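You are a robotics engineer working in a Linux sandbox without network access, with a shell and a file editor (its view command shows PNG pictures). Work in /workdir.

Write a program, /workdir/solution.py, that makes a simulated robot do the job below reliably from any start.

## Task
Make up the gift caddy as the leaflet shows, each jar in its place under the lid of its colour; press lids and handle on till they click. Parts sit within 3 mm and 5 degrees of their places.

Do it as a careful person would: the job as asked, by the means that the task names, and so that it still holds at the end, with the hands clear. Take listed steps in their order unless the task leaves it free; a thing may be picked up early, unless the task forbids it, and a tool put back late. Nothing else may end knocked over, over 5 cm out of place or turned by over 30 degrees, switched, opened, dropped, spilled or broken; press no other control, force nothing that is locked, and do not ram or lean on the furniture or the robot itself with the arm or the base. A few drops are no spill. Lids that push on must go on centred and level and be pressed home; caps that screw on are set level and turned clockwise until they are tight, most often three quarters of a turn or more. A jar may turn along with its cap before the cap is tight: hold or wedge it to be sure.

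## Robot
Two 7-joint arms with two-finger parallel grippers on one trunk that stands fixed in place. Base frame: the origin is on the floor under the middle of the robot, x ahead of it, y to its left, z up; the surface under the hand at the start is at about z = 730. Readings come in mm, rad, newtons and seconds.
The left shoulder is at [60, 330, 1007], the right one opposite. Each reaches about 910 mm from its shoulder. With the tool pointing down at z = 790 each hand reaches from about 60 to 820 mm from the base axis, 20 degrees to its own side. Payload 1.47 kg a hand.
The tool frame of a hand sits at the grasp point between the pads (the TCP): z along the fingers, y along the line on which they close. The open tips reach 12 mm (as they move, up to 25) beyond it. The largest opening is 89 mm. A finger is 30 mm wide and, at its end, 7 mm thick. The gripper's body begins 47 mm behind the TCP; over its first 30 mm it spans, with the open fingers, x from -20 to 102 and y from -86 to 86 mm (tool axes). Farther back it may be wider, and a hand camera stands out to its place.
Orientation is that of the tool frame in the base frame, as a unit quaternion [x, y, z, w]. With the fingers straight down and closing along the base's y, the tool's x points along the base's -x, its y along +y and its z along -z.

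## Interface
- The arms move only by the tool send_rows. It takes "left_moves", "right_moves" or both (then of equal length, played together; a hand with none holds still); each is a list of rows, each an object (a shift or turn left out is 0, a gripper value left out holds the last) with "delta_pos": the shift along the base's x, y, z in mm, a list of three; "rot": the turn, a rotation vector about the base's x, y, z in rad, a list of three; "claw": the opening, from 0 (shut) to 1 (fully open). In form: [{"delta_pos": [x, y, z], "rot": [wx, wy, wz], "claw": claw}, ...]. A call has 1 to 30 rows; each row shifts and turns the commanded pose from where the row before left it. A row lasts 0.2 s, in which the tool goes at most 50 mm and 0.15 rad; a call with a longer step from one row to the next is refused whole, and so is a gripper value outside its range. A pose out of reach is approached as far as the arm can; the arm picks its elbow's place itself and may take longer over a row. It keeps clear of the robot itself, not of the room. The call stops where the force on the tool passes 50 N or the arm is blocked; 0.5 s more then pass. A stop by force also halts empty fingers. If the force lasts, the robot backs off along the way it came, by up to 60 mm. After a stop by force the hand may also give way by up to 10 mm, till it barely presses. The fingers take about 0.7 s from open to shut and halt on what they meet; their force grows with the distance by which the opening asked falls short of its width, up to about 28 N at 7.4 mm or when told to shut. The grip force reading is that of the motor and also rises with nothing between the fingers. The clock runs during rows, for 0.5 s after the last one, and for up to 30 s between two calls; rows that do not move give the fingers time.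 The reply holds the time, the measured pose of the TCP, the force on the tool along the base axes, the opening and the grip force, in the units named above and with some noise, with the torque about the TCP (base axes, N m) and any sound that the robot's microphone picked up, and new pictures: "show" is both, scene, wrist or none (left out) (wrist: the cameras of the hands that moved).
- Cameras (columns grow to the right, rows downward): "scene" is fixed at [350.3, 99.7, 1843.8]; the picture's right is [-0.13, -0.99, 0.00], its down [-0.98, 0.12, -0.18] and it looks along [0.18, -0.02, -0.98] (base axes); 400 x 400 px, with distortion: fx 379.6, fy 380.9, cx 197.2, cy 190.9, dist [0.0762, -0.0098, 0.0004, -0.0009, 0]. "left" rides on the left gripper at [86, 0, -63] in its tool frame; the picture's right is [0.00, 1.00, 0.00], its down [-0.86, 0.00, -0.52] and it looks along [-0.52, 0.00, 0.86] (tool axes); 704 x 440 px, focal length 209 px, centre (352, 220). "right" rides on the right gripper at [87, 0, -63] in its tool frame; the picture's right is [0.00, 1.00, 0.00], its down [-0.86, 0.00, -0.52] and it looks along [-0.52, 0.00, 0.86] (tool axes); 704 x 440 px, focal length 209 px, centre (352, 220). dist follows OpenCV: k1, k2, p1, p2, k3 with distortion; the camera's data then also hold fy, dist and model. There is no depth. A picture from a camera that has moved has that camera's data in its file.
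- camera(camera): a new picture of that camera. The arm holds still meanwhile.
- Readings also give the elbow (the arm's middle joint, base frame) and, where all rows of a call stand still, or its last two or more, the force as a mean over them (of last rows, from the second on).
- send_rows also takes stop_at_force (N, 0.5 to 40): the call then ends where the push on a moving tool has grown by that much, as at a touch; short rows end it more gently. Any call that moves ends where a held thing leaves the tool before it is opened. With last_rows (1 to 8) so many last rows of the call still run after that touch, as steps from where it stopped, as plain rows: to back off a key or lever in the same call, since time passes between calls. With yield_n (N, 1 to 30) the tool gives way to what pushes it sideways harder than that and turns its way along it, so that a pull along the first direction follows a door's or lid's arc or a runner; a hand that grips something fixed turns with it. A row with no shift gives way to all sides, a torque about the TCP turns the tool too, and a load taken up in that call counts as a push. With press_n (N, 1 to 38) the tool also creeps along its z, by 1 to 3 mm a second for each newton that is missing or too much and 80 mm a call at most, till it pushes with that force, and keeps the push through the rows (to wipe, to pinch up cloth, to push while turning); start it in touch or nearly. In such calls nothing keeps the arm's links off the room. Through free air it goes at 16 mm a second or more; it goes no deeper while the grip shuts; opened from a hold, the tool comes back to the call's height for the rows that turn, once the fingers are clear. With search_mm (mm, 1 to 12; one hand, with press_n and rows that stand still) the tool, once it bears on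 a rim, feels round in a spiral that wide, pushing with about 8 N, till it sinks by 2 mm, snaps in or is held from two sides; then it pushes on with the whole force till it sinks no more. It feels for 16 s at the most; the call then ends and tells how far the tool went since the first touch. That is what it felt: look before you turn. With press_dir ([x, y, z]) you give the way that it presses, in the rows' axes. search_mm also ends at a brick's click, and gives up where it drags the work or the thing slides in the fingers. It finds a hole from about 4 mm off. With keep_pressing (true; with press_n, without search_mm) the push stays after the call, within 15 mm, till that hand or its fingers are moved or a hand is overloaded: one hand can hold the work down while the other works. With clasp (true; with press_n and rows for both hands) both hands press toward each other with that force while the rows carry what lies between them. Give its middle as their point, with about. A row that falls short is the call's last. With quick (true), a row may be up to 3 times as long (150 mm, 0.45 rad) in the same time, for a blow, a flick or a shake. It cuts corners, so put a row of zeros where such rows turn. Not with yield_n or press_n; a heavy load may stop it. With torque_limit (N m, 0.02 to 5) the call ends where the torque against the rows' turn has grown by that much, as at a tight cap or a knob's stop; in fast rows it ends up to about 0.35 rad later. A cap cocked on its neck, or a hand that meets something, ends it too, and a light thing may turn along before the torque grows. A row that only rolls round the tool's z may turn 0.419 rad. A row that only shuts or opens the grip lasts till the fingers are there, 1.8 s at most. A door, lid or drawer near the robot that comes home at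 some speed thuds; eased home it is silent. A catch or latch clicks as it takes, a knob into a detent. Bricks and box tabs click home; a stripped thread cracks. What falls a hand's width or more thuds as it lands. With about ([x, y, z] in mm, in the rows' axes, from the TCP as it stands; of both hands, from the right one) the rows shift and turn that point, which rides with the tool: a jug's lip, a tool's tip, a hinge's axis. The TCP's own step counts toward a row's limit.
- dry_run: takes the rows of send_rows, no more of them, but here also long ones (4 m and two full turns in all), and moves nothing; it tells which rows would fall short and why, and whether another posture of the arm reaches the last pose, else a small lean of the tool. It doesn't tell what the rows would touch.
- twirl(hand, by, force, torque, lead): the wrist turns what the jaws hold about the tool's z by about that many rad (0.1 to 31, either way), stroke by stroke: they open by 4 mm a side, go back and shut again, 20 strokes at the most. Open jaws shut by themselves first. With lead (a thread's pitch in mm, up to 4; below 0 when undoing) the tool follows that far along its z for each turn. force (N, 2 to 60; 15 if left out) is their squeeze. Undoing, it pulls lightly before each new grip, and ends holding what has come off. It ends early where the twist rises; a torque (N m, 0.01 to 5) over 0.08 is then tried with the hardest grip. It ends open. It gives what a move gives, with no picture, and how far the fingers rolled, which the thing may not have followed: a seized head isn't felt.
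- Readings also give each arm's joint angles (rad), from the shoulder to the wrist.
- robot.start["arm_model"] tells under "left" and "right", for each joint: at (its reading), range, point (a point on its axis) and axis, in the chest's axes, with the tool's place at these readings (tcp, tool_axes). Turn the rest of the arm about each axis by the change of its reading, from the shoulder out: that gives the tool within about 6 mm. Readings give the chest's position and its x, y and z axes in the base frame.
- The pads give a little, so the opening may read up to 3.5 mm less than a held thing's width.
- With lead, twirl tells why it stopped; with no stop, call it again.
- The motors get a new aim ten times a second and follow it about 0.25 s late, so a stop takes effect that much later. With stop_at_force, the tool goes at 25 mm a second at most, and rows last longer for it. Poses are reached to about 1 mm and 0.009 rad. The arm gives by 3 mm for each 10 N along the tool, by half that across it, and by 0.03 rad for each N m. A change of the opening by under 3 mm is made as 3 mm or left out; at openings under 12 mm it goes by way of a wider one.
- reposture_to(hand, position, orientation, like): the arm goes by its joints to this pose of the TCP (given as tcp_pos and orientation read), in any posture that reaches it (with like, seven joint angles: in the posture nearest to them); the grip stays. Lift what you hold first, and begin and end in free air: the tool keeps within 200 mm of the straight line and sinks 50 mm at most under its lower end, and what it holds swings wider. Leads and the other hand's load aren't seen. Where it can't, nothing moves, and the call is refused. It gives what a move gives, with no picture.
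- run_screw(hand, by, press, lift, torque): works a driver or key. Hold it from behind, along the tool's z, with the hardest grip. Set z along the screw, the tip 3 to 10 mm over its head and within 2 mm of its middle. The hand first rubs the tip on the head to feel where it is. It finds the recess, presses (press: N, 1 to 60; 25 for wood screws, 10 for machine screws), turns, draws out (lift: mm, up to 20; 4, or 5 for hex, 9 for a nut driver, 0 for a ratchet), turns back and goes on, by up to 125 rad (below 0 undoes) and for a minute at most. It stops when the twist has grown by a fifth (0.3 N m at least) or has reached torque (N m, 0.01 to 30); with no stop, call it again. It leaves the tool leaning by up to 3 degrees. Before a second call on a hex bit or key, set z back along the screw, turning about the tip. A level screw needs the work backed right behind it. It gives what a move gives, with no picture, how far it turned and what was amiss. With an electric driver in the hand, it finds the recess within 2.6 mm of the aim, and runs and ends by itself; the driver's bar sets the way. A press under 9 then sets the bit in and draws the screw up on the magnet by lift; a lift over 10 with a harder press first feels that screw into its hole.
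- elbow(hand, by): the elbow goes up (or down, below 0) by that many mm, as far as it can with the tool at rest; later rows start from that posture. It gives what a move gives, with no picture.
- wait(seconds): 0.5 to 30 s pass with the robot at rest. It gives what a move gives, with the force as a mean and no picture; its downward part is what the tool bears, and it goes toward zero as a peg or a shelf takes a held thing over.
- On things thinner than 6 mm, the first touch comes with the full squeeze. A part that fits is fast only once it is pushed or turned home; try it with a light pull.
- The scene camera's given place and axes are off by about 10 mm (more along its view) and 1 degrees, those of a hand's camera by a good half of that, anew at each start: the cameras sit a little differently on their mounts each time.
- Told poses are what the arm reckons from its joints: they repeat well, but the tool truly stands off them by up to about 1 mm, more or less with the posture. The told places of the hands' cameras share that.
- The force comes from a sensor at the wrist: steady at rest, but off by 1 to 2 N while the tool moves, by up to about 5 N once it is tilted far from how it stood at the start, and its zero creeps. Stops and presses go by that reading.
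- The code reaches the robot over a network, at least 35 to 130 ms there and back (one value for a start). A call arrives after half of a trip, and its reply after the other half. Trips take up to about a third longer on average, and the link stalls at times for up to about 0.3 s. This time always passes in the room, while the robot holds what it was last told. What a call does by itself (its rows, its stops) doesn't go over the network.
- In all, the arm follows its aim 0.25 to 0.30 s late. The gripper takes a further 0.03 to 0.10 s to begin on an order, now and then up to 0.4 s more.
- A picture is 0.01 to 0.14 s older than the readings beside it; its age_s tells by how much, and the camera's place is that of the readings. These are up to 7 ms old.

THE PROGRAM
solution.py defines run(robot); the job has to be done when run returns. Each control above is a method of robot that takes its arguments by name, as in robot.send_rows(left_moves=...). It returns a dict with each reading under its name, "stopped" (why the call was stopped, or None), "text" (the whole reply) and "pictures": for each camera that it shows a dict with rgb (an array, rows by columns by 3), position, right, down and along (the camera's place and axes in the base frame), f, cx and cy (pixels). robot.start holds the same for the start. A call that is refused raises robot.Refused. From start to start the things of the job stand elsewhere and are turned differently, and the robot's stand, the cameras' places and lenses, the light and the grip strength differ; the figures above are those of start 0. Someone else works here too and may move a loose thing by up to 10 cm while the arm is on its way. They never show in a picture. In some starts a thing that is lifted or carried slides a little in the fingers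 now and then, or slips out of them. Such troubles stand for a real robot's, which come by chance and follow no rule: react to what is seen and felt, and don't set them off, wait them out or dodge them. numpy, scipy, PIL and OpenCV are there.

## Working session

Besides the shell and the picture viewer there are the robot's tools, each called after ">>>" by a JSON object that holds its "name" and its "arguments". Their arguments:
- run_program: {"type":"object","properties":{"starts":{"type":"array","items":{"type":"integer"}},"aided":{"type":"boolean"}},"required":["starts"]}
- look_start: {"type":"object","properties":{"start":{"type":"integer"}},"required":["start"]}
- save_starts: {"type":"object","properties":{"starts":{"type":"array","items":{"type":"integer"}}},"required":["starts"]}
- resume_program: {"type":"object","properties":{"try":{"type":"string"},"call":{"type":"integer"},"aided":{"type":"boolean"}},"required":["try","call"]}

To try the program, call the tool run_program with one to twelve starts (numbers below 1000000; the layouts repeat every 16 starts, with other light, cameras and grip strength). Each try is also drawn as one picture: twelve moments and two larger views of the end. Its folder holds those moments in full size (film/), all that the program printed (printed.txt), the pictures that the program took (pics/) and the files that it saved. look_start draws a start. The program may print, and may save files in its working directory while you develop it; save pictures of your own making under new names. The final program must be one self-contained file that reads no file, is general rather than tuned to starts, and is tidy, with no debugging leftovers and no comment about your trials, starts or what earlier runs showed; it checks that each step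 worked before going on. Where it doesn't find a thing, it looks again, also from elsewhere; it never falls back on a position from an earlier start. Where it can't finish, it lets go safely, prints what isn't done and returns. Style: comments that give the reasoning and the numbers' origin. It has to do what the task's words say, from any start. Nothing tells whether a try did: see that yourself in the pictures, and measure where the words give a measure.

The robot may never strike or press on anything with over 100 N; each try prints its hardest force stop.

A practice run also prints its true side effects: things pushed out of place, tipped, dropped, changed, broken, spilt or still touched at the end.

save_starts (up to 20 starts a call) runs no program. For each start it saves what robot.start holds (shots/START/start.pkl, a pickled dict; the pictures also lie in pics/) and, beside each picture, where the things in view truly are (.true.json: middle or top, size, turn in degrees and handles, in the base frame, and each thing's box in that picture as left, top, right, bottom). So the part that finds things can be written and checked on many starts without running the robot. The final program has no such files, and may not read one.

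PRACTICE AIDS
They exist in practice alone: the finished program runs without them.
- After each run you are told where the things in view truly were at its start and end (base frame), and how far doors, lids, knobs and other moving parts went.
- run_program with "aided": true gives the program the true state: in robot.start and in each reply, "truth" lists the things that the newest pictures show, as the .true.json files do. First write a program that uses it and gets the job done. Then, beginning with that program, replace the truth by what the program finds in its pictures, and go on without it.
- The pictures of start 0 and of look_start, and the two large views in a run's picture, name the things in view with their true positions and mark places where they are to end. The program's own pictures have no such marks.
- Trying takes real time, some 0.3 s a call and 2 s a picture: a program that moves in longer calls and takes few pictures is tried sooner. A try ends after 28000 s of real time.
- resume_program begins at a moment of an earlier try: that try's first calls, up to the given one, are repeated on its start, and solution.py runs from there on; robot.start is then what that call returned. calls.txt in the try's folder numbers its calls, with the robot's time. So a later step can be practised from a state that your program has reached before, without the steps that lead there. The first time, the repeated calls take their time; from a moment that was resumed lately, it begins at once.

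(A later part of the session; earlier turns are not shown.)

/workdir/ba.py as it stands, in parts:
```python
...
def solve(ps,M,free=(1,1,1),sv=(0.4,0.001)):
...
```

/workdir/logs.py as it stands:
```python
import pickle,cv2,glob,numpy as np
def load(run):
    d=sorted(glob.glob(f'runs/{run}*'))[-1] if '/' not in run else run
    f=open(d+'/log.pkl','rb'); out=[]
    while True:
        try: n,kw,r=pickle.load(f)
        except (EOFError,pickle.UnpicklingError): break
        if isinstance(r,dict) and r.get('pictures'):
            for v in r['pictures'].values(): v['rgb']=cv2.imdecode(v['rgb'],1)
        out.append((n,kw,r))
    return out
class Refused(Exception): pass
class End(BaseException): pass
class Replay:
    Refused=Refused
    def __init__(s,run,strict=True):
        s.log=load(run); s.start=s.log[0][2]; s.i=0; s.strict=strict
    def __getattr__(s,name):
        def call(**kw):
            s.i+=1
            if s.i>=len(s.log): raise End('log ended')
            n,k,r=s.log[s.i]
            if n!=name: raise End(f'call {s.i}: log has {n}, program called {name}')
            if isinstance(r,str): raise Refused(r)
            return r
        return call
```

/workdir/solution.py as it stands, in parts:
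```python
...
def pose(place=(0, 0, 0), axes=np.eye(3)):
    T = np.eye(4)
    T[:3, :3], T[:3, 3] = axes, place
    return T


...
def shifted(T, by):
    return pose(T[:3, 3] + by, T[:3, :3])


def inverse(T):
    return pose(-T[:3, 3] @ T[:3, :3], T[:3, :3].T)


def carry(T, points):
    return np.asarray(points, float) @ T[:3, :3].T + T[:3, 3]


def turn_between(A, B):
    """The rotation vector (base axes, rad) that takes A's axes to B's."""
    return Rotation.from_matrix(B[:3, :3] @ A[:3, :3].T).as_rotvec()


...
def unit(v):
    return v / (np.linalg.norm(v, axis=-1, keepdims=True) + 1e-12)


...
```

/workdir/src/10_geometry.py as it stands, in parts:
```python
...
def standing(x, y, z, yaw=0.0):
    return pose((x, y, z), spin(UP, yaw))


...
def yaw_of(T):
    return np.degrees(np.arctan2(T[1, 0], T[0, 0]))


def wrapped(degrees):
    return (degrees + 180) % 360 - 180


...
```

View /workdir/v/a.png

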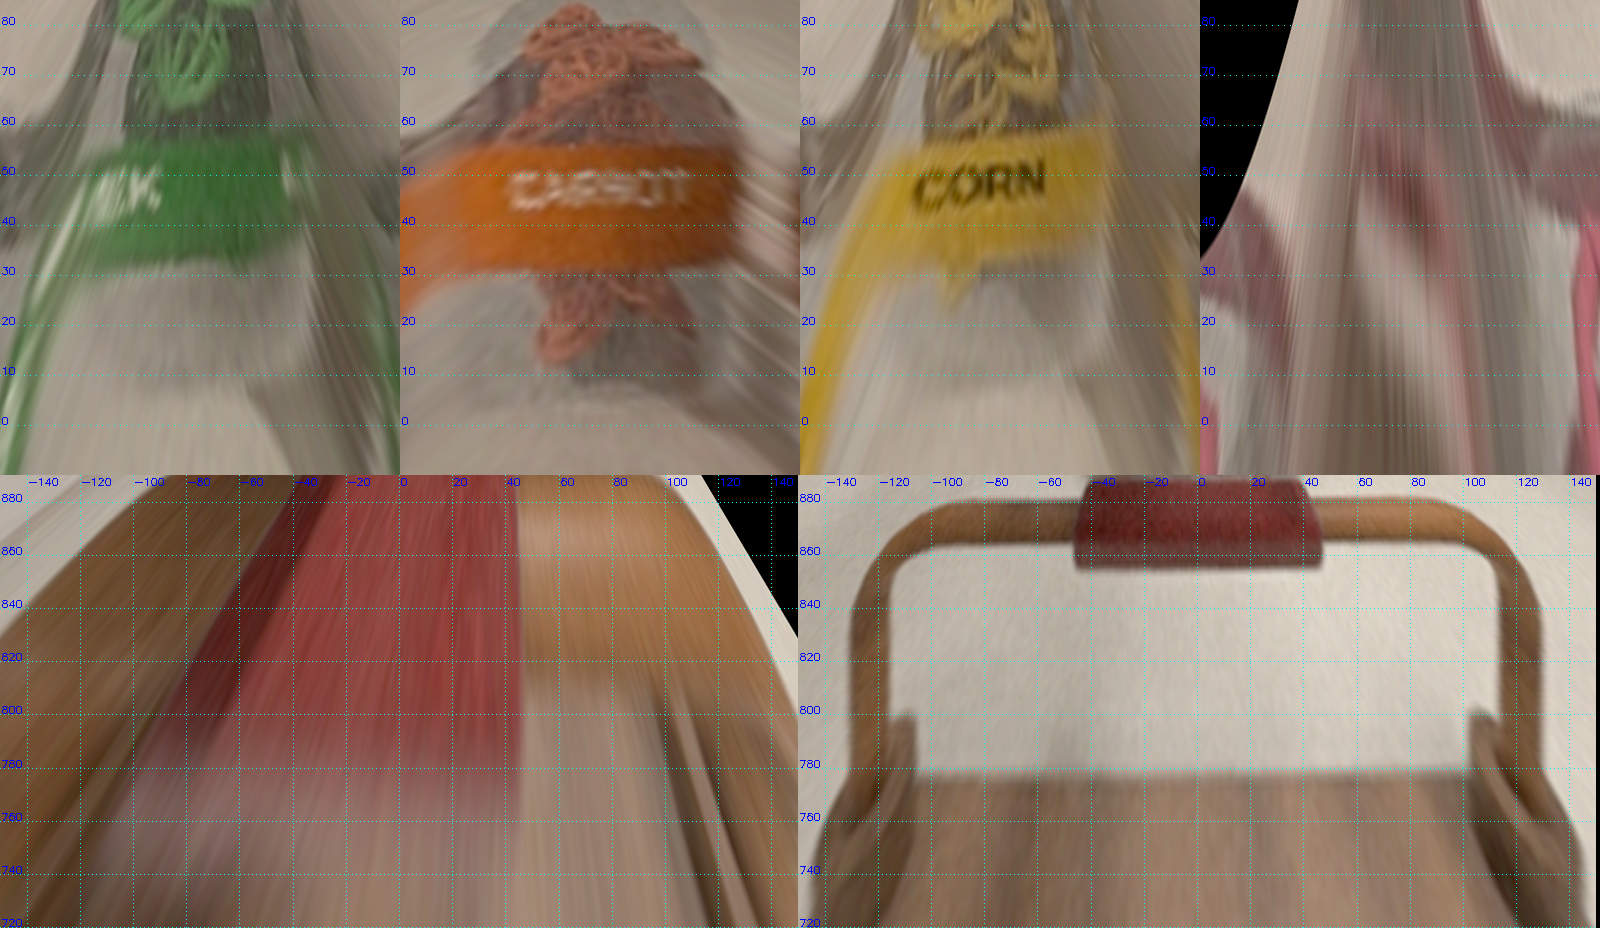

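```bash
cd /workdir && cat > src/30_solids.py <<'E'


# ---------------------------------------------------------------- solids and shapes

class Solid:
    """A box, or a cylinder along its own z, given by its pose and half sizes."""

    def __init__(self, T, half, is_round=False):
        self.T, self.half, self.is_round = T, np.array(half, float), is_round
        self.reach = np.linalg.norm(half)

    def placed(self, T):
        return Solid(T @ self.T, self.half, self.is_round)

    def distance(self, points):
        """How far each point lies outside (below 0: inside)."""
        p = np.abs((points - self.T[:3, 3]) @ self.T[:3, :3])
        if self.is_round:
            over = np.c_[np.hypot(p[:, 0], p[:, 1]), p[:, 2]] - self.half[1:]
        else:
            over = p - self.half
        return np.linalg.norm(np.maximum(over, 0), axis=1) + np.minimum(over.max(axis=1), 0)

    def hides(self, eye, points, grow=0.0):
        """Whether the solid, grown by some mm, cuts the line from the eye to each point."""
        half = self.half + grow
        start = (eye - self.T[:3, 3]) @ self.T[:3, :3]
        way = (points - eye) @ self.T[:3, :3] + 1e-9
        a, b = (-half - start) / way, (half - start) / way
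        enter, leave = np.minimum(a, b), np.maximum(a, b)
        if self.is_round:
            speed = (way[:, :2] ** 2).sum(axis=1)
            nearest = -(way[:, :2] @ start[:2]) / speed
            inside = nearest ** 2 - (start[:2] @ start[:2] - half[0] ** 2) / speed
            chord = np.where(inside > 0, np.sqrt(np.abs(inside)), -1.0)
            enter[:, 0], leave[:, 0] = nearest - chord, nearest + chord
        return np.maximum(enter.max(axis=1), 0) < np.minimum(leave.min(axis=1), 1)

    def skin(self, spacing):
        """Points all over the surface of a box."""
        steps = [np.linspace(-1, 1, int(2 * h / spacing) + 2) for h in self.half]
        grid = np.array(list(itertools.product(*steps)))
        return carry(self.T, grid[np.abs(grid).max(axis=1) == 1] * self.half)


def box(x, y, z):
    """A box by its (low, high) along each axis."""
    bounds = np.array([x, y, z], float)
    return Solid(pose(bounds.mean(axis=1)), np.abs(bounds[:, 1] - bounds[:, 0]) / 2)


def cylinder(radius, low, high):
    return Solid(pose((0, 0, (low + high) / 2)), (radius, radius, (high - low) / 2), True)


# An edge is a table with a row every few mm: a point, the direction of the edge there, and a
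# radius. With a radius the row stands for the outline of a rod round that line, which lies
# elsewhere for each viewpoint; the radius's sign tells the side.

def line(*corners, spacing=3.0):
    rows = []
    for a, b in zip(np.array(corners[:-1], float), np.array(corners[1:], float)):
        count = max(1, int(np.linalg.norm(b - a) / spacing))
        rows += [np.r_[a + (b - a) * (i + 0.5) / count, unit(b - a), 0] for i in range(count)]
    return np.array(rows)


def rectangle(x, y, z, spacing=3.0):
    return line(*[(x[i], y[j], z) for i, j in ((0, 0), (1, 0), (1, 1), (0, 1), (0, 0))], spacing=spacing)


def circle(radius, z, x=0.0, y=0.0, spacing=3.0):
    angles = np.linspace(0, 2 * np.pi, int(2 * np.pi * radius / spacing), endpoint=False)
    return np.array([(x + radius * c, y + radius * s, z, -s, c, 0, 0)
                     for c, s in zip(np.cos(angles), np.sin(angles))])


def rod(radius, *corners):
    axis = line(*corners)[:, :6]
    return np.vstack([np.c_[axis, np.full(len(axis), side * radius)] for side in (1, -1)])


class Shape:
    """What a kind of thing fills (solids) and which edges it shows, in its own frame."""

    def __init__(self, solids, edges):
        self.solids, self.edges = solids, np.vstack(edges)

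    def at(self, T):
        return [solid.placed(T) for solid in self.solids]
E
cat > src/40_hand.py <<'E'


# ---------------------------------------------------------------- the hand (tool frame)

WIDE_OPEN = 88.8
PAD_WIDTH = 30.0


def tip_length(opening):
    """How far the tips reach beyond the TCP: they swing on 55 mm links, from 12 mm to 25 mm."""
    return np.sqrt(55 ** 2 - (opening / 2 - 8.9) ** 2) - 29.8


def fingers(opening):
    """Each finger as boxes: its 7 mm end, its shank, and the links that flare out behind it."""
    tip, inner = tip_length(opening), opening / 2
    steps = ((0, 12, 7), (12, 42, 14), (42, 60, 30), (60, 85, 45))   # from, to behind the tip; thickness
    return [box((-15, 15), (side * inner, side * (inner + thick)), (tip - back, tip - front))
            for side in (1, -1) for front, back, thick in steps]


HAND_BODY = [
    box((-26, 32), (-55, 55), (-90, -44)),       # housing, front part
    box((-38, 40), (-48, 48), (-190, -90)),      # housing, back part and flange
    box((-58, -33), (-19, 19), (-121, -81)),     # cable box
]
HAND_CAMERA = box((40, 114), (-46, 46), (-102, -60))

# The outline of the open fingers' ends as the hand's own camera sees it.
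FINGER_OUTLINE = Shape([], [edge for s in (1, -1) for edge in (
    line((-11, s * 44.4, 12.2), (11, s * 44.4, 12.2), spacing=1),
    line((-15, s * 44.4, 7), (-15, s * 44.4, -20), spacing=1),
    line((15, s * 47, 12.2), (15, s * 50, 12.2), spacing=0.5),
    line((15, s * 51.4, 9), (15, s * 51.4, 2), spacing=0.5))])
E
cat > src/50_vision.py <<'E'


# ---------------------------------------------------------------- pictures and edge fitting

def lookup(image, pixels):
    """Bilinear values of an image at an array of (column, row) places."""
    flat = pixels.reshape(-1, 2).astype(np.float32)
    # remap takes a table with fewer than 32767 rows and columns.
    table = np.resize(flat, (len(flat) // 512 + 1, 512, 2))
    values = cv2.remap(image, table, None, cv2.INTER_LINEAR, borderMode=cv2.BORDER_REPLICATE)
    return values.reshape(-1, *image.shape[2:])[:len(flat)].reshape(*pixels.shape[:-1], *image.shape[2:])


class View:
    """A hand camera's picture, the camera's pose, and the parts of the hand that stand in it."""

    def __init__(self, picture, camera, blind=()):
        self.rgb, self.camera, self.blind = picture["rgb"], camera, list(blind)
        self.focal = picture["f"]
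        # The told centre counts from the picture's corner, array indices from the first pixel's middle.
        self.centre = np.array([picture["cx"], picture["cy"]]) - 0.5
        self.smooth = cv2.GaussianBlur(self.rgb.astype(np.float32), (0, 0), 0.6)

    @property
    def eye(self):
        return self.camera[:3, 3]

    def project(self, points):
        local = (points - self.eye) @ self.camera[:3, :3]
        return self.centre + self.focal * local[..., :2] / np.maximum(local[..., 2:], 1e-3)

    def rays(self, pixels):
        """Unit rays through pixels, in the camera's own axes."""
        return unit(np.c_[(pixels - self.centre) / self.focal, np.ones(len(pixels))])

    def shows(self, points, others=()):
        pixels = self.project(points)
        seen = ((pixels > 3) & (pixels < np.array(self.rgb.shape[1::-1]) - 4)).all(axis=1)
        for solids, grow in ((self.blind, 1.5), (others, -0.4)):
            for solid in solids:
                seen[seen] = ~solid.hides(self.eye, points[seen], grow)
        return seen

    def outline(self, edges, T):
        """Where the rows of an edge table lie for this view (base frame), and their directions."""
        points, ways, radii = carry(T, edges[:, :3]), edges[:, 3:6] @ T[:3, :3].T, edges[:, 6:]
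        across = np.cross(ways, points - self.eye)
        away = np.linalg.norm(across, axis=1, keepdims=True)
        return points + radii * unit(across) / np.sqrt(np.maximum(1 - (radii / away) ** 2, 0.1)), ways


def nudge(freedom, amounts, pivot):
    """A small change of pose along the named freedoms (mm, degrees), turning about the pivot."""
    change = dict.fromkeys(("x", "y", "z", "roll", "pitch", "yaw"), 0.0)
    change.update(zip(freedom, amounts))
    values = np.array(list(change.values()))
    R = Rotation.from_rotvec(np.radians(values[3:])).as_matrix()
    return pose(values[:3] + pivot - R @ pivot, R)


PROFILE_STEP = 0.5      # pixels
FAINT_EDGE = 0.035      # change of colour per pixel, as a share of the brightness, that counts half


def edge_profiles(shape, T, views, freedom, pivot, others, width):
    """For each visible edge point: how strong an edge the picture shows at each offset across
    it, and how many pixels it moves that way per unit of each freedom."""
    offsets = np.arange(-width, width + 0.1, PROFILE_STEP)
    solids = shape.at(T) + list(others)
    strengths, slopes = [np.zeros((0, len(offsets) - 2))], [np.zeros((0, len(freedom)))]
    for view in views:
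        points, ways = view.outline(shape.edges, T)
        along = view.project(points + ways) - view.project(points)
        # An edge seen nearly end-on covers too few pixels to count.
        seen = view.shows(points, solids) & (np.linalg.norm(along, axis=1) > 0.2)
        if not seen.any():
            continue
        pixels, along = view.project(points[seen]), unit(along[seen])
        normals = along[:, ::-1] * (1, -1)
        across = pixels[:, None] + offsets[:, None] * normals[:, None]
        colours = sum(lookup(view.smooth, across + step * along[:, None]) for step in (-1, 0, 1)) / 3
        change = np.linalg.norm(colours[:, 2:] - colours[:, :-2], axis=2) / (2 * PROFILE_STEP)
        strengths.append(change / (np.linalg.norm(colours, axis=2).mean(axis=1, keepdims=True) + 60))
        moved = [view.project(view.outline(shape.edges[seen], T @ nudge(freedom, step, pivot))[0])
                 for step in 0.1 * np.eye(len(freedom))]
        slopes.append(np.array([((m - pixels) * normals).sum(axis=1) / 0.1 for m in moved]).T)
    return np.vstack(strengths), np.vstack(slopes)


def best_on_grid(strengths, slopes, spans):
    """The change of pose, each freedom within its span, that lays the most points on edges."""
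    pace = np.sqrt((slopes ** 2).mean(axis=0)) + 1e-6
    # Steps of about 0.8 pixels, but no more than some 10000 trials in all.
    most = int(10000 ** (1 / len(spans))) // 2
    counts = np.clip(np.ceil(spans * pace / 0.8), 1, most).astype(int)
    trials = np.array(list(itertools.product(*[np.linspace(-s, s, 2 * n + 1) for s, n in zip(spans, counts)])))
    thin = slice(None, None, len(slopes) // 500 + 1)
    scores = strengths[thin] / (strengths[thin] + FAINT_EDGE)
    columns = np.rint(trials @ slopes[thin].T / PROFILE_STEP).astype(int) + scores.shape[1] // 2
    total = scores[np.arange(len(scores)), np.clip(columns, 0, scores.shape[1] - 1)].mean(axis=1)
    # Of two equally good poses take the one nearer the guess.
    return trials[np.argmax(total - 0.01 * ((trials / spans) ** 2).sum(axis=1))]


def nearest_peaks(strengths):
    """Offset (pixels) and trust (0 to 1) of the edge that lies nearest the middle of each profile."""
    left, mid, right = strengths[:, :-2], strengths[:, 1:-1], strengths[:, 2:]
    offsets = (np.arange(mid.shape[1]) - mid.shape[1] // 2) * PROFILE_STEP
    trust = (mid >= left) * (mid > right) * mid ** 2 / (mid ** 2 + FAINT_EDGE ** 2)
    pick = np.arange(len(mid)), np.argmax(trust / (1 + offsets ** 2), axis=1)
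    summit = (right - left) / (2 * (2 * mid - left - right) + 1e-9) * PROFILE_STEP
    return np.where(trust[pick] > 0, offsets[pick[1]] + summit[pick], 0), trust[pick]


def fit(shape, T, views, spans, others=(), pivot=np.zeros(3)):
    """Lays a shape's edges on the pictures' edges. spans tells, by freedom in the shape's own
    frame, how far the pose may be off. Gives the pose and its support: the share of the edges
    in view that the pictures bear out, 0 if too little is in view."""
    freedom, spans = list(spans), np.array(list(spans.values()), float)
    strengths, slopes = edge_profiles(shape, T, views, freedom, pivot, others, 2)
    if len(slopes) < 12:
        return T, 0.0
    width = min(40, int(np.percentile(np.abs(slopes) @ spans, 90)) + 2)
    amounts = best_on_grid(*edge_profiles(shape, T, views, freedom, pivot, others, width), spans)
    for tolerance in (1.0, 0.7, 0.5, 0.5):
        strengths, slopes = edge_profiles(shape, T @ nudge(freedom, amounts, pivot), views, freedom, pivot, others, 3)
        if len(slopes) < 12:
            return T, 0.0
        offsets, trust = nearest_peaks(strengths)
        weights = trust / (1 + (offsets / tolerance) ** 2) ** 2
        # A freedom that the pictures hardly show stays near the guess.
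        hold = 4 / spans ** 2
        normal = slopes.T @ (slopes * weights[:, None]) + np.diag(hold)
        amounts = amounts + np.linalg.solve(normal, slopes.T @ (weights * offsets) - hold * amounts)
    return T @ nudge(freedom, amounts, pivot), float(np.mean(trust * (np.abs(offsets) < 0.8)))
E
cat > src/55_calibration.py <<'E'


# ---------------------------------------------------------------- finding the camera's true mount

def matched_rays(views):
    """Features that two views share: both views' numbers and the ray in each (camera axes)."""
    sift = cv2.SIFT_create(contrastThreshold=0.02, enable_precise_upscale=True)
    found = []
    for view in views:
        keys, codes = sift.detectAndCompute(cv2.cvtColor(view.rgb, cv2.COLOR_RGB2GRAY), None)
        pixels = np.array([key.pt for key in keys])
        found.append((pixels, np.sqrt(codes / codes.sum(axis=1, keepdims=True))))
    rows = []
    for i, j in itertools.combinations(range(len(views)), 2):
        pairs = cv2.BFMatcher().knnMatch(found[i][1], found[j][1], k=2)
        clear = [(a.queryIdx, a.trainIdx) for a, b in pairs if a.distance < 0.75 * b.distance]
        first, second = np.array(clear, int).reshape(-1, 2).T
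        u, v = found[i][0][first], found[j][0][second]
        # What stays at its place in the picture is part of the hand.
        rows.append(np.c_[np.tile((i, j), (len(u), 1)), views[i].rays(u), views[j].rays(v)][
            np.linalg.norm(u - v, axis=1) > 4])
    return np.vstack(rows)


def crossings(cameras, matches):
    """Where each match's two rays pass each other, and the angle (rad) by which they miss."""
    A, B = cameras[matches[:, 0].astype(int)], cameras[matches[:, 1].astype(int)]
    a = np.einsum("nij,nj->ni", A[:, :3, :3], matches[:, 2:5])
    b = np.einsum("nij,nj->ni", B[:, :3, :3], matches[:, 5:8])
    base, normal = B[:, :3, 3] - A[:, :3, 3], np.cross(a, b)
    square = (normal ** 2).sum(axis=1) + 1e-12
    s, t = ((np.cross(base, ray) * normal).sum(axis=1) / square for ray in (b, a))
    miss = (unit(normal) * base).sum(axis=1) / np.hypot(s, t)
    return A[:, :3, 3] + s[:, None] * a, np.where((s > 60) & (t > 60), miss, 1.0)


def calibrate(pictures, tools, mount):
    """The camera's pose in the tool frame, from pictures taken at the given tool poses with the
    fingers wide open, starting from the told mount. Also gives points of the room, triangulated.

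    The room's features, seen from several sides, fix how the camera is turned but only roughly
    where it sits; the fingers, whose size is known, then fix the place to a few tenths of a mm."""
    views = [View(picture, tool @ mount) for picture, tool in zip(pictures, tools)]
    matches = matched_rays(views)
    points, miss = crossings(np.array([view.camera for view in views]), matches)
    matches = matches[(np.abs(miss) < 0.06) & (np.abs(points[:, 2] - TABLE - 150) < 220)]
    # Of all pictures' median only the hand is left sharp.
    median = dict(pictures[0], rgb=np.median([picture["rgb"] for picture in pictures], axis=0))

    def poses(x):
        changes = x.reshape(-1, 6)
        turns = Rotation.from_rotvec(np.radians(changes[:, 3:])).as_matrix()
        own, *slack = [pose(change[:3], turn) for change, turn in zip(changes, turns)]
        return mount @ own, np.array([tool @ play @ mount @ own for tool, play in zip(tools, slack)])

    def misfit(x, softness, spread):
        pixels = crossings(poses(x)[1], matches)[1] * views[0].focal / softness
        return np.r_[np.sign(pixels) * np.sqrt(np.log1p(pixels ** 2)) * softness / 0.3, x / spread]

    # Each told tool pose may be off by some 0.5 mm and 0.1 degrees of its own.
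    play = np.tile([0.5] * 3 + [0.1] * 3, len(tools))
    x = np.zeros(6 + len(play))
    for softness, place_spread, span in ((8, 15, 0), (3, 15, 0), (1, 15, 7), (0.5, 0.1, 2), (0.5, 0.1, 1)):
        spread = np.r_[[place_spread] * 3, [1.0] * 3, play]
        x = least_squares(misfit, x, args=(softness, spread), x_scale=spread, max_nfev=12).x
        if span:
            mount, x[:6] = poses(x)[0], 0
            off, support = fit(FINGER_OUTLINE, pose(), [View(median, mount)], dict(x=span, y=span, z=span))
            mount = shifted(mount, -off[:3, 3])
            DBG.append((off[:3,3],support))
    points, miss = crossings(poses(x)[1], matches)
    return mount, points[np.abs(miss) * views[0].focal < 0.7], poses(x)[1]
DBG=[]
TABLE=730.
E
cat > build.py <<'E'
import glob,sys
s=''.join(open(f).read() for f in sorted(glob.glob('src/*.py')))
open('lib.py','w').write(s)
if len(sys.argv)>1: open('solution.py','w').write(s+(''.join(open(f).read() for f in sys.argv[1:] if f!='final')))
E
cat > sv.py <<'E'
import logs,pickle,glob,numpy as np
from lib import *
RUNS={s:(f'010_start{s}' if s<3 else f'011_start{s}') for s in range(15)}
def tool_of(r,h): return pose(r[h+'_tcp_pos'],Rotation.from_quat(r[h+'_orientation']).as_matrix())
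def cam_of(p): return pose(p['position'],Rotation.from_matrix(np.array([p['right'],p['down'],p['along']]).T).as_matrix())
def survey(s):
    L=logs.load(RUNS[s]); out={'left':[],'right':[]}; T={}
    for n,kw,r in L:
        for t in r.get('truth') or []: T[t['name']+(str(int(t['centre'][0])) if 'short' in t['name'] else '')]=t
        if n=='camera':
            h=kw['camera']
            if h!='scene': out[h].append((r['pictures'][h],tool_of(last,h)))
        else: last=r
    return out,T,L[0][2]
E
python build.py; cat > t_cal.py <<'E'
import sys,time,lib
from sv import *
np.set_printoptions(precision=2,suppress=True,linewidth=170)
C={}
for s in RUNS:
    o,T,st=survey(s)
    for h in o:
        ps,tl=zip(*o[h]); m=inverse(tool_of(st,h))@cam_of(st['pictures'][h]); t=time.time(); lib.DBG.clear()
        mount,pts,cams=calibrate(ps,tl,m)
        print(s,h[0],mount[:3,3]-m[:3,3],np.degrees(turn_between(m,mount)),len(pts),*[f'{a} {b:.2f}' for a,b in lib.DBG],round(time.time()-t,1))
        C[s,h]=(mount,pts,cams)
pickle.dump(C,open('cal.pkl','wb'))
E
python t_cal.py
```

```text
0 l [-2.8  -0.07  0.58] [0.66 0.31 0.32] 364 [ 0.66 -0.78 -2.83] 0.91 [-0.01 -0.29 -0.06] 0.91 [-0.   -0.09 -0.03] 0.91 1.4
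0 r [-2.57 -0.28 -8.62] [-1.06  0.1   0.05] 326 [ 1.07 -0.21 -0.32] 0.95 [ 0.21 -0.05  0.2 ] 0.95 [ 0.07 -0.02  0.05] 0.95 1.5
1 l [-13.67  -0.73  24.28] [-0.35  0.23  0.26] 506 [ 1.02  0.08 -1.9 ] 0.90 [ 0.05 -0.03  0.05] 0.90 [ 0.02 -0.01 -0.01] 0.90 1.4
1 r [-0.65 -0.54  2.72] [ 0.05 -0.57 -0.56] 286 [ 0.86 -0.48  1.33] 0.95 [ 0.08 -0.06  0.07] 0.95 [ 0.04 -0.02  0.03] 0.95 1.4
2 l [ 9.67 -1.37 -3.29] [ 0.18 -0.25 -0.24] 349 [ 1.05 -0.65 -1.94] 0.95 [ 0.   -0.21 -0.03] 0.91 [ 0.01 -0.08 -0.02] 0.91 1.3
2 r [-2.17 -2.63  4.34] [ 0.65 -0.21 -0.08] 361 [ 1.47  0.42 -2.74] 0.94 [0.12 0.21 0.09] 0.94 [0.05 0.06 0.01] 0.91 1.3
3 l [0.12 2.87 5.32] [-0.12 -0.3   0.07] 468 [ 1.28  0.22 -2.26] 0.95 [0.03 0.03 0.02] 0.95 [ 0.01 -0.   -0.03] 0.95 1.3
3 r [-6.71  0.52 -0.52] [-0.31  0.37 -0.13] 419 [ 2.24 -0.31 -2.76] 0.95 [0.15 0.02 0.15] 0.90 [ 0.05 -0.    0.  ] 0.90 1.6
4 l [-7.11  2.47 10.17] [-0.71  0.15  0.2 ] 220 [ 2.99  0.8  -0.89] 0.91 [0.19 0.26 0.38] 0.91 [0.05 0.08 0.05] 0.91 1.1
4 r [-0.51 -3.17  7.44] [-0.59  0.38  0.07] 371 [ 0.49  0.83 -1.74] 0.95 [ 0.03  0.2  -0.02] 0.95 [0.02 0.06 0.  ] 0.95 1.3
5 l [-1.64  4.63 -1.81] [-0.29 -0.12 -0.14] 590 [ 2.05  0.54 -0.73] 0.90 [0.25 0.04 0.25] 0.94 [0.07 0.02 0.06] 0.94 1.4
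5 r [ 2.03 -6.97  5.82] [ 0.17  0.07 -0.34] 258 [ 1.37  0.32 -1.48] 0.95 [0.1  0.17 0.15] 0.90 [0.04 0.05 0.01] 0.90 1.2
6 l [-3.29  3.25 -1.03] [ 0.19  0.17 -0.25] 384 [ 2.32  0.44 -1.49] 0.98 [0.24 0.08 0.27] 0.98 [0.06 0.03 0.04] 0.98 1.3
6 r [-0.62  0.24 -3.42] [-0.77  0.3  -0.14] 187 [-1.47 -0.81  1.31] 0.95 [-0.26 -0.01  0.  ] 0.95 [ 0.   -0.01 -0.02] 0.95 1.1
7 l [ 3.09 -2.87  0.3 ] [-0.16  0.35 -0.35] 356 [ 0.4   0.48 -0.95] 0.91 [0.05 0.09 0.03] 0.91 [0.02 0.02 0.  ] 0.91 0.9
7 r [ 6.43 -2.74 -2.41] [ 0.21 -0.71 -0.42] 379 [ 1.45 -0.1  -2.38] 0.95 [0.11 0.08 0.09] 0.95 [0.04 0.01 0.  ] 0.95 1.5
8 l [ 2.41 -1.62  1.46] [ 0.29 -0.06  0.13] 466 [ 2.53  0.62 -0.19] 0.95 [0.25 0.05 0.32] 0.95 [0.07 0.04 0.07] 0.95 1.4
8 r [ 0.09 -3.01 -0.33] [-0.57 -0.37 -0.06] 223 [ 1.22 -0.33 -2.31] 0.95 [0.08 0.06 0.08] 0.95 [ 0.03  0.01 -0.  ] 0.95 1.1
9 l [ 1.56 -2.97 12.43] [-0.42  0.42 -0.21] 334 [ 0.19 -0.52 -0.77] 0.95 [-0.02 -0.15 -0.08] 0.95 [-0.02 -0.06 -0.02] 0.95 1.2
9 r [  1.51  -5.48 -10.7 ] [-0.09 -0.11 -0.6 ] 266 [-0.14  1.56  0.78] 0.99 [0.11 0.49 0.05] 0.95 [0.05 0.15 0.  ] 0.95 1.3
10 l [ 0.38 -9.41  5.8 ] [ 0.26 -0.11 -0.17] 309 [ 1.54 -0.5  -2.07] 0.91 [ 0.15 -0.12  0.19] 0.91 [ 0.05 -0.03  0.02] 0.91 1.2
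10 r [0.   2.04 0.21] [-0.08  0.34  0.1 ] 475 [ 1.58 -0.47 -1.12] 0.95 [ 0.16 -0.06  0.15] 0.95 [ 0.06 -0.02  0.03] 0.95 1.5
11 l [-1.65 -9.83  7.22] [ 0.2  -0.06 -0.49] 574 [ 1.86 -0.13 -1.81] 0.91 [ 0.08 -0.1   0.07] 0.91 [ 0.03 -0.04 -0.01] 0.91 1.5
11 r [-3.56 -0.55 11.16] [ 0.29  0.32 -0.35] 174 [2.65 0.74 0.22] 0.94 [0.22 0.29 0.19] 0.95 [0.1  0.07 0.1 ] 0.95 1.2
12 l [  0.32   1.51 -11.4 ] [-0.33  0.1  -0.32] 266 [ 1.37  0.41 -1.42] 0.95 [ 0.06 -0.11  0.18] 0.95 [ 0.04 -0.03  0.02] 0.95 1.1
12 r [5.13 6.3  0.84] [ 0.06 -0.29  0.12] 276 [-2.36 -0.79 -0.61] 0.91 [-0.3  -0.25 -0.55] 0.91 [-0.01 -0.04 -0.09] 0.91 1.2
13 l [-12.64  -2.9   10.69] [ 0.46  0.2  -0.82] 187 [0.25 0.78 0.26] 0.95 [0.05 0.16 0.09] 0.93 [0.03 0.03 0.01] 0.90 1.2
13 r [ 3.52 -4.47  2.05] [-0.25 -0.27  0.01] 274 [ 1.75 -0.83 -0.18] 0.94 [ 0.18 -0.05  0.23] 0.95 [ 0.06 -0.01  0.03] 0.92 1.3
14 l [ 3.99 -1.74 -3.31] [-0.49 -0.5  -0.1 ] 618 [ 1.8  -0.86 -2.48] 0.94 [ 0.12 -0.35  0.12] 0.94 [ 0.03 -0.11 -0.  ] 0.94 1.5
14 r [-4.48  0.2   2.57] [ 0.03 -0.54 -0.1 ] 309 [ 2.14 -0.77 -2.43] 0.90 [ 0.16 -0.14  0.19] 0.90 [ 0.06 -0.06  0.02] 0.90 1.2
```

```bash
cd /workdir && cat >> sv.py <<'E'
def views(s,per_view=False):
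    C=pickle.load(open('cal.pkl','rb')); o,T,st=survey(s); V={}
    for h in o:
        mount,pts,cams=C[s,h]
        V[h]=[View(p,c if per_view else t@mount,[b.placed(t) for b in fingers(88.8)+HAND_BODY[:1]]) for (p,t),c in zip(o[h],cams)]
    return V,T
def strength(view,edges,T,solids):
    p,w=view.outline(edges,T); ok=view.shows(p,solids)
    if not ok.any(): return np.zeros(0)
    p,w=p[ok],w[ok]; px=view.project(p); a=unit(view.project(p+w)-px); n=a[:,::-1]*(1,-1)
    c1,c2=lookup(view.smooth,px+.5*n),lookup(view.smooth,px-.5*n); g=np.linalg.norm(c1-c2,axis=1)/(np.linalg.norm(c1+c2,axis=1)/2+60)
    return g/(g+.05)
E
cat > t_shape.py <<'E'
from sv import *
np.set_printoptions(precision=2,suppress=True,linewidth=170)
LID=Shape([cylinder(29,0,14)],[circle(29,14),circle(29,0),rod(29,(0,0,1),(0,0,13))])
rs=np.arange(20,33,.25); maps={}
D=[views(s) for s in (0,1,3,5,7,9,11,12)]
res={'left':[],'right':[]}
for V,T in D:
    for n,t in T.items():
        if 'lid' in n:
            for h in V:
                G=standing(*t['centre'][:2],730); F,sup=fit(LID,G,V[h],dict(x=4,y=4,z=4))
                if sup>.4: res[h].append([*(F-G)[:3,3],sup])
for h in res: print(h,len(res[h]),np.mean(res[h],0),np.std(res[h],0))
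ims=[]
for kind,zs in(('lid',np.arange(22,-6,-.25)),('cracker',np.arange(80,-6,-.5))):
    M=np.zeros((len(zs),len(rs)));N=M.copy()
    ang=np.radians(np.arange(0,360,10)); c,s=np.cos(ang),np.sin(ang)
    Z,R,A=np.meshgrid(zs,rs,ang,indexing='ij')
    for V,T in D:
        for n,t in T.items():
            if kind in n:
                for v in V['right' if kind=='lid' else 'left']:
                    c0=np.array([*t['centre'][:2],730.])
                    if np.linalg.norm(v.eye-c0)>380 or not v.shows(c0+circle(40,50 if kind!='lid' else 7)[:,:3]).all(): continue
                    P=c0+np.stack([R*np.cos(A),R*np.sin(A),Z],-1); W=np.stack([-np.sin(A),np.cos(A),0*Z],-1)
                    px=v.project(P); a=unit(v.project(P+W)-px); nn=a[...,::-1]*(1,-1)
                    c1,c2=lookup(v.smooth,px+.5*nn),lookup(v.smooth,px-.5*nn); g=np.linalg.norm(c1-c2,axis=-1)/(np.linalg.norm(c1+c2,axis=-1)/2+60); g=g/(g+.05)
                    front=((v.eye-P)[...,0]*np.cos(A)+(v.eye-P)[...,1]*np.sin(A))>0
                    w=np.where(Z>(10 if kind=='lid' else 63),1,front)
                    M+=(g*w).sum(-1);N+=w.sum(-1)
    M/=N; k=8 if kind=='lid' else 5
    im=cv2.applyColorMap(cv2.resize((255*(M-M.min())/np.ptp(M)).astype(np.uint8),(len(rs)*8,860),interpolation=cv2.INTER_CUBIC),cv2.COLORMAP_JET)
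    for z in zs[zs%5==0]: cv2.putText(im,f'-{z:.0f}',(0,int((zs[0]-z+(zs[0]-zs[1])/2)/(zs[0]-zs[1])/len(zs)*860)+4),0,.4,(255,255,255))
    for r in rs[rs%2==0]: cv2.putText(im,f'|{r:.0f}',(int((r-20)*32)+2,850),0,.4,(255,255,255))
    ims.append(im)
    from scipy.ndimage import maximum_filter
    for i,j in zip(*np.where((M==maximum_filter(M,7))&(M>M.mean()))): print(kind,'r',rs[j],'z',zs[i],round(M[i,j],2))
cv2.imwrite('v/a.png',np.hstack(ims))
E
python t_shape.py
```

```text
left 42 [ 0.12 -0.26 -2.45  0.7 ] [0.75 0.78 0.86 0.09]
right 42 [ 0.18  0.1  -2.74  0.69] [0.87 0.85 1.13 0.08]
lid r 28.75 z 10.0 0.68
lid r 28.75 z -0.5 0.72
cracker r 24.25 z 68.0 0.5
cracker r 22.75 z 63.5 0.5
cracker r 21.75 z 59.0 0.48
cracker r 27.75 z 54.5 0.57
cracker r 27.75 z 41.0 0.58
cracker r 22.0 z 39.5 0.53
cracker r 21.75 z 32.0 0.51
cracker r 26.75 z 28.0 0.68
cracker r 24.25 z -4.5 0.46
```

View /workdir/v/a.png

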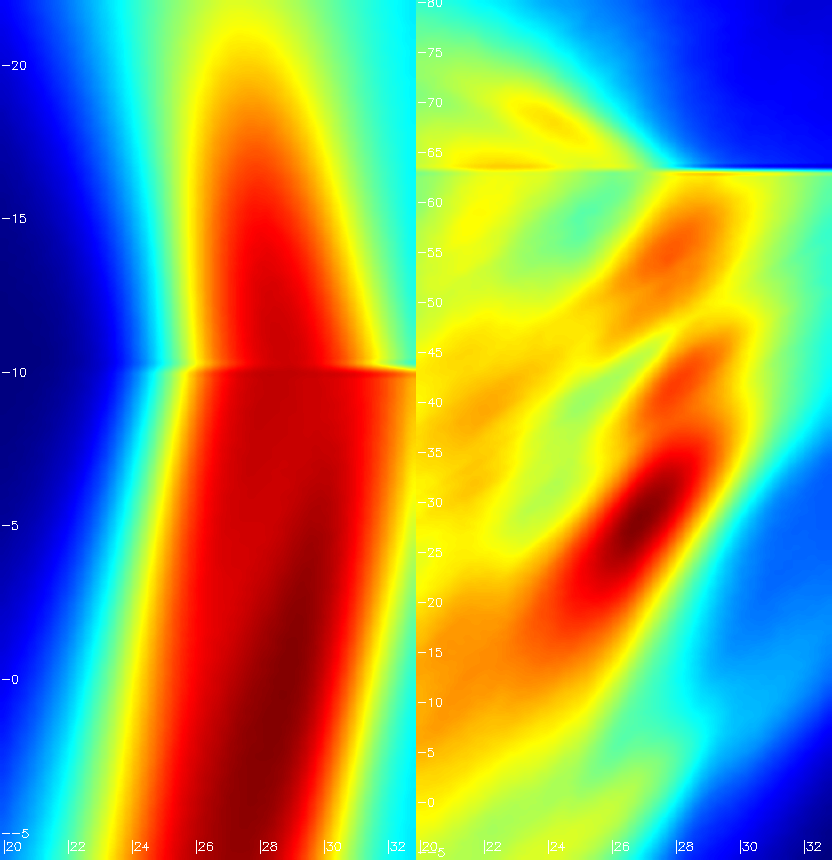

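```bash
cd /workdir && cat > src/35_kit.py <<'E'


# ---------------------------------------------------------------- the kit
# Each thing's frame has its origin in the middle of its underside, z up. Flat parts run along
# their x. The caddy's x points away from its card pocket. Sizes are measured on the parts.

TABLE = 730.0


def plate(length, thick, height, *notches, from_top=True):
    """A flat part on edge; each notch is 5 mm wide and reaches half way through its height."""
    a, b = length / 2, thick / 2
    ends = [-a] + [x + side * 2.5 for x in notches for side in (-1, 1)] + [a]
    cut, whole = (height, 0) if from_top else (0, height)
    edges = [line((x, -b, z), (x, b, z), spacing=1) for x in (-a, a) for z in (0, height)]
    for y in (-b, b):
        edges += [line((-a, y, cut), (-a, y, whole), (a, y, whole), (a, y, cut))]
        edges += [line((x0, y, cut), (x1, y, cut)) for x0, x1 in zip(ends[::2], ends[1::2])]
        edges += [line((x, y, cut), (x, y, height / 2)) for x in ends[1:-1]]
    return Shape([box((-a, a), (-b, b), (0, height))], edges)


LONG_DIVIDER = plate(210, 4, 40, -36, 36)
SHORT_DIVIDER = plate(138, 4, 40, 0, from_top=False)
CARD = plate(70, 3, 68)

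FLOOR, RIM = 6.0, 46.0          # heights of the caddy's floor and of its walls
SOCKET_Y, SOCKET_TOP = 123.0, 40.0
CADDY = Shape(
    [box((-76, 76), (-112, 112), (0, FLOOR))]
    + [box((s * 70, s * 76), (-112, 112), (0, RIM)) for s in (1, -1)]
    + [box((-76, 76), (s * 106, s * 112), (0, RIM)) for s in (1, -1)]
    + [box((-11, 11), (s * 112, s * 134), (0, SOCKET_TOP)) for s in (1, -1)],
    [rectangle((-76, 76), (-112, 112), RIM), rectangle((-70, 70), (-106, 106), RIM),
     rectangle((-76, 76), (-112, 112), 0, spacing=6)]
    + [line((x, y, 0), (x, y, RIM)) for x in (-76, 76) for y in (-112, 112)]
    + [line((-11, s * 112, SOCKET_TOP), (-11, s * 134, SOCKET_TOP), (11, s * 134, SOCKET_TOP),
            (11, s * 112, SOCKET_TOP)) for s in (1, -1)]
    + [circle(5.8, SOCKET_TOP, y=s * SOCKET_Y) for s in (1, -1)])
E
sed -i '/^TABLE=730/d' src/55_calibration.py; python build.py
cat >> sv.py <<'E'
def true_pose(t):
    n=t['name']; c=np.array(t['centre']); yaw=t['yaw']
    if 'caddy' in n:
        T=standing(c[0],c[1],730,yaw+90); return shifted(T,4*T[:3,0])
    return standing(c[0],c[1],t['foot_top_z'][0],yaw)
E
cat > t_bias.py <<'E'
from sv import *
np.set_printoptions(precision=2,suppress=True,linewidth=170)
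C=pickle.load(open('cal.pkl','rb'))
for pv in (False,True):
  rows=[]
  for s in RUNS:
    V,T=views(s,pv)
    for h in V:
        for k,v in enumerate(V[h]):
            G=true_pose(T['gift caddy'])
            if v.shows(carry(G,CADDY.edges[:,:3])).mean()<.8 or np.linalg.norm(v.eye-G[:3,3])>450: continue
            F,sup=fit(CADDY,G,[v],dict(x=4,y=4,z=4,yaw=1.5))
            R=(v.camera@inverse(C[s,h][0]))[:3,:3]
            rows.append((s,h=='right',k,*(F-G)[:3,3],sup,wrapped(yaw_of(F)-yaw_of(G)),*R.ravel()))
  r=np.array(rows)
  for h in(0,1):
    for k in range(7):
        m=(r[:,1]==h)&(r[:,2]==k)
        if m.any(): print(h,k,m.sum(),r[m,3:8].mean(0),r[m,3:8].std(0))
  A=r[:,8:].reshape(-1,3); b=r[:,3:6].ravel(); x=np.linalg.lstsq(A,b,rcond=None)[0]; print('tool offset',x,(b-A@x).reshape(-1,3).std(0))
  A=np.c_[A,np.tile(np.eye(3),(len(r),1))]; x=np.linalg.lstsq(A,b,rcond=None)[0]; print('tool+world',x,(b-A@x).reshape(-1,3).std(0))
E
python t_bias.py
```

```text
0 0 15 [ 0.61 -0.23 -2.69  0.85  0.03] [0.67 0.58 0.82 0.03 0.26]
0 1 14 [ 0.95 -0.24 -2.37  0.89  0.05] [0.85 0.68 0.83 0.03 0.28]
0 2 15 [ 0.6   0.14 -2.26  0.87  0.06] [0.69 0.7  0.66 0.03 0.27]
0 3 5 [ 0.65  0.24 -2.65  0.88  0.05] [0.84 0.39 1.02 0.02 0.21]
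0 4 13 [ 0.73 -0.65 -2.74  0.85  0.03] [0.67 0.71 0.68 0.03 0.28]
0 5 11 [ 0.64 -0.59 -2.39  0.88  0.02] [0.55 0.45 1.2  0.02 0.29]
1 1 1 [ 1.32 -0.52 -3.44  0.88 -0.49] [0. 0. 0. 0. 0.]
tool offset [-0.85  0.05  2.48] [0.75 0.66 0.87]
tool+world [-0.64  0.01  1.14  0.58 -0.2  -1.26] [0.71 0.62 0.88]
0 0 15 [ 0.69 -0.33 -2.48  0.85  0.05] [0.61 0.57 0.67 0.03 0.25]
0 1 14 [ 0.39 -0.35 -2.43  0.88  0.01] [0.87 0.54 0.73 0.03 0.28]
0 2 15 [ 0.54 -0.16 -2.38  0.87  0.07] [0.66 0.53 0.8  0.03 0.28]
0 3 5 [ 0.72  0.   -2.39  0.88  0.04] [0.56 0.65 1.18 0.01 0.22]
0 4 13 [ 0.66 -0.36 -2.66  0.85  0.03] [0.69 0.73 0.73 0.04 0.29]
0 5 11 [ 0.71 -0.28 -2.65  0.88  0.03] [0.46 0.54 0.9  0.02 0.3 ]
1 1 1 [ 1.21 -0.59 -3.21  0.89 -0.58] [0. 0. 0. 0. 0.]
tool offset [-0.85  0.06  2.38] [0.8  0.71 0.82]
tool+world [-0.09  0.01 -0.18  0.75 -0.29 -2.61] [0.68 0.59 0.81]
```

```bash
cd /workdir && cat > t_fing.py <<'E'
from sv import *
np.set_printoptions(precision=2,suppress=True,linewidth=170)
C=pickle.load(open('cal.pkl','rb')); R=[]
for s in RUNS:
    o,T,st=survey(s)
    for h in o:
        m=shifted(C[s,h][0],(1.0,0,-2.4)); v=View(dict(o[h][0][0],rgb=np.median([p['rgb'] for p,t in o[h]],0)),m); r=[]
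        for k,(f,e) in enumerate((('y',lambda s:line((-11, s * 44.4, 12.2), (11, s * 44.4, 12.2), spacing=1)),('y',lambda s:line((-15, s * 44.4, 7), (-15, s * 44.4, -20), spacing=1)),('z',lambda s:line((15, s * 47.5, 12.2), (15, s * 50, 12.2), spacing=0.2)),('y',lambda s:line((15, s * 51.4, 9), (15, s * 51.4, 2), spacing=0.5)))):
            r.append(np.mean([fit(Shape([],[e(sg)]),pose(),[v],{f:2.5})[0]['xyz'.index(f),3]*(sg if f=='y' else 1) for sg in(1,-1)]))
        R.append(r)
print(np.median(R,0),np.std(R,0))
E
python t_fing.py
```

```text
[ 1.4   0.44 -1.99  0.71] [0.16 0.07 0.1  0.11]
```

```bash
cd /workdir && python - <<'E'
s=open('src/40_hand.py').read()
i=s.index('# The outline of the open fingers')
s=s[:i]+'''# The outline of the open fingers' ends as the hand's own camera sees it. Their edges are rounded,
# so it lies a little inside the boxes above.
FINGER_OUTLINE = Shape([], [edge for s in (1, -1) for edge in (
    line((-11, s * 45.8, 12.2), (11, s * 45.8, 12.2), spacing=1),
    line((-15, s * 44.85, 7), (-15, s * 44.85, -20), spacing=1),
    line((15, s * 47.5, 10.2), (15, s * 50, 10.2), spacing=0.3),
    line((15, s * 52.1, 8), (15, s * 52.1, 2), spacing=0.5))])
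'''
open('src/40_hand.py','w').write(s)
E
python build.py; python t_cal.py | awk '{print $1,$2,$(NF-18),$(NF-17),$(NF-16),$(NF-15),$(NF-14)}' | head -0; python t_bias.py | grep tool
cat >> sv.py <<'E'
def snap(run,name,k=0,opening=60):
    C=pickle.load(open('cal.pkl','rb')); p=pickle.load(open(sorted(glob.glob(f'runs/{run}*/snap*_{name}.pkl'))[k],'rb'))
    t=pose(p['tcp'],Rotation.from_quat(p['quat']).as_matrix()); v=View(p,t@C[0,p['hand']][0],[b.placed(t) for b in fingers(opening)+HAND_BODY[:1]]); v.tool=t
    return v
def draw(v,items,sc=4,pad=25,size=None,others=(),gain=.75,dots=True):
    P=np.vstack([v.project(v.outline(sh.edges,T)[0]) for sh,T in items]); lo=np.clip(P.min(0)-pad,0,None).astype(int); hi=np.minimum(P.max(0)+pad,(704,440)).astype(int)
    if (hi-lo).min()<5: return np.zeros((size or 100,size or 100,3),np.uint8)
    if size: sc=size/(hi-lo).max()
    im=cv2.resize((255*(v.rgb[lo[1]:hi[1],lo[0]:hi[0]]/255.)**gain).astype(np.uint8),None,fx=sc,fy=sc,interpolation=cv2.INTER_CUBIC)
    for sh,T in items if dots else []:
        p=v.outline(sh.edges,T)[0]; ok=v.shows(p,sh.at(T)+list(others))
        for q in (v.project(p[ok])-lo+.5)*sc-.5: cv2.circle(im,tuple((q*16).astype(int)),14,(0,255,255),-1,cv2.LINE_AA,4)
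    if size: im=cv2.copyMakeBorder(im[:size,:size],0,max(0,size-im.shape[0]),0,max(0,size-im.shape[1]),0)
    return im
def grid(ims,cols,name='a'):
    ims=list(ims)
    while len(ims)%cols: ims.append(ims[0]*0)
    cv2.imwrite(f'v/{name}.png',np.vstack([np.hstack(ims[i:i+cols]) for i in range(0,len(ims),cols)])[...,::-1])
E
cat > t_shape.py <<'E'
from sv import *
JAR=Shape([cylinder(27,0,60),cylinder(24.5,60,70)],[circle(27,30),circle(27,56),circle(24.5,70),circle(27,0)])
LID=Shape([cylinder(29,0,14)],[circle(29,14),circle(29,0)])
ims=[]
for run,n,sh,T in (('004','jar0',JAR,standing(491,425,730)),('004','jar1',JAR,standing(431,234,730)),('007','preJarred',JAR,standing(742,268,730)),('007','preJarred',JAR,standing(659,391,730)),('009','doneLidgreen',JAR,standing(756,81,736)),('008','hovLidblue',JAR,standing(684,152,736)),('008','preLidgreen',LID,standing(594,-104,730)),('008','preLidgreen',LID,standing(723,-121,730))):
    v=snap(run,n); ims.append(draw(v,[(sh,T)],size=400,pad=10))
grid(ims,4)
E
python t_shape.py
```

```text
tool offset [0.07 0.05 0.29] [0.74 0.67 0.89]
tool+world [ 0.24  0.05 -1.17  0.71 -0.17 -1.33] [0.68 0.62 0.9 ]
tool offset [0.12 0.03 0.36] [0.68 0.63 0.82]
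tool+world [ 0.1  -0.08 -0.58  0.57 -0.27 -0.78] [0.64 0.6  0.82]
```

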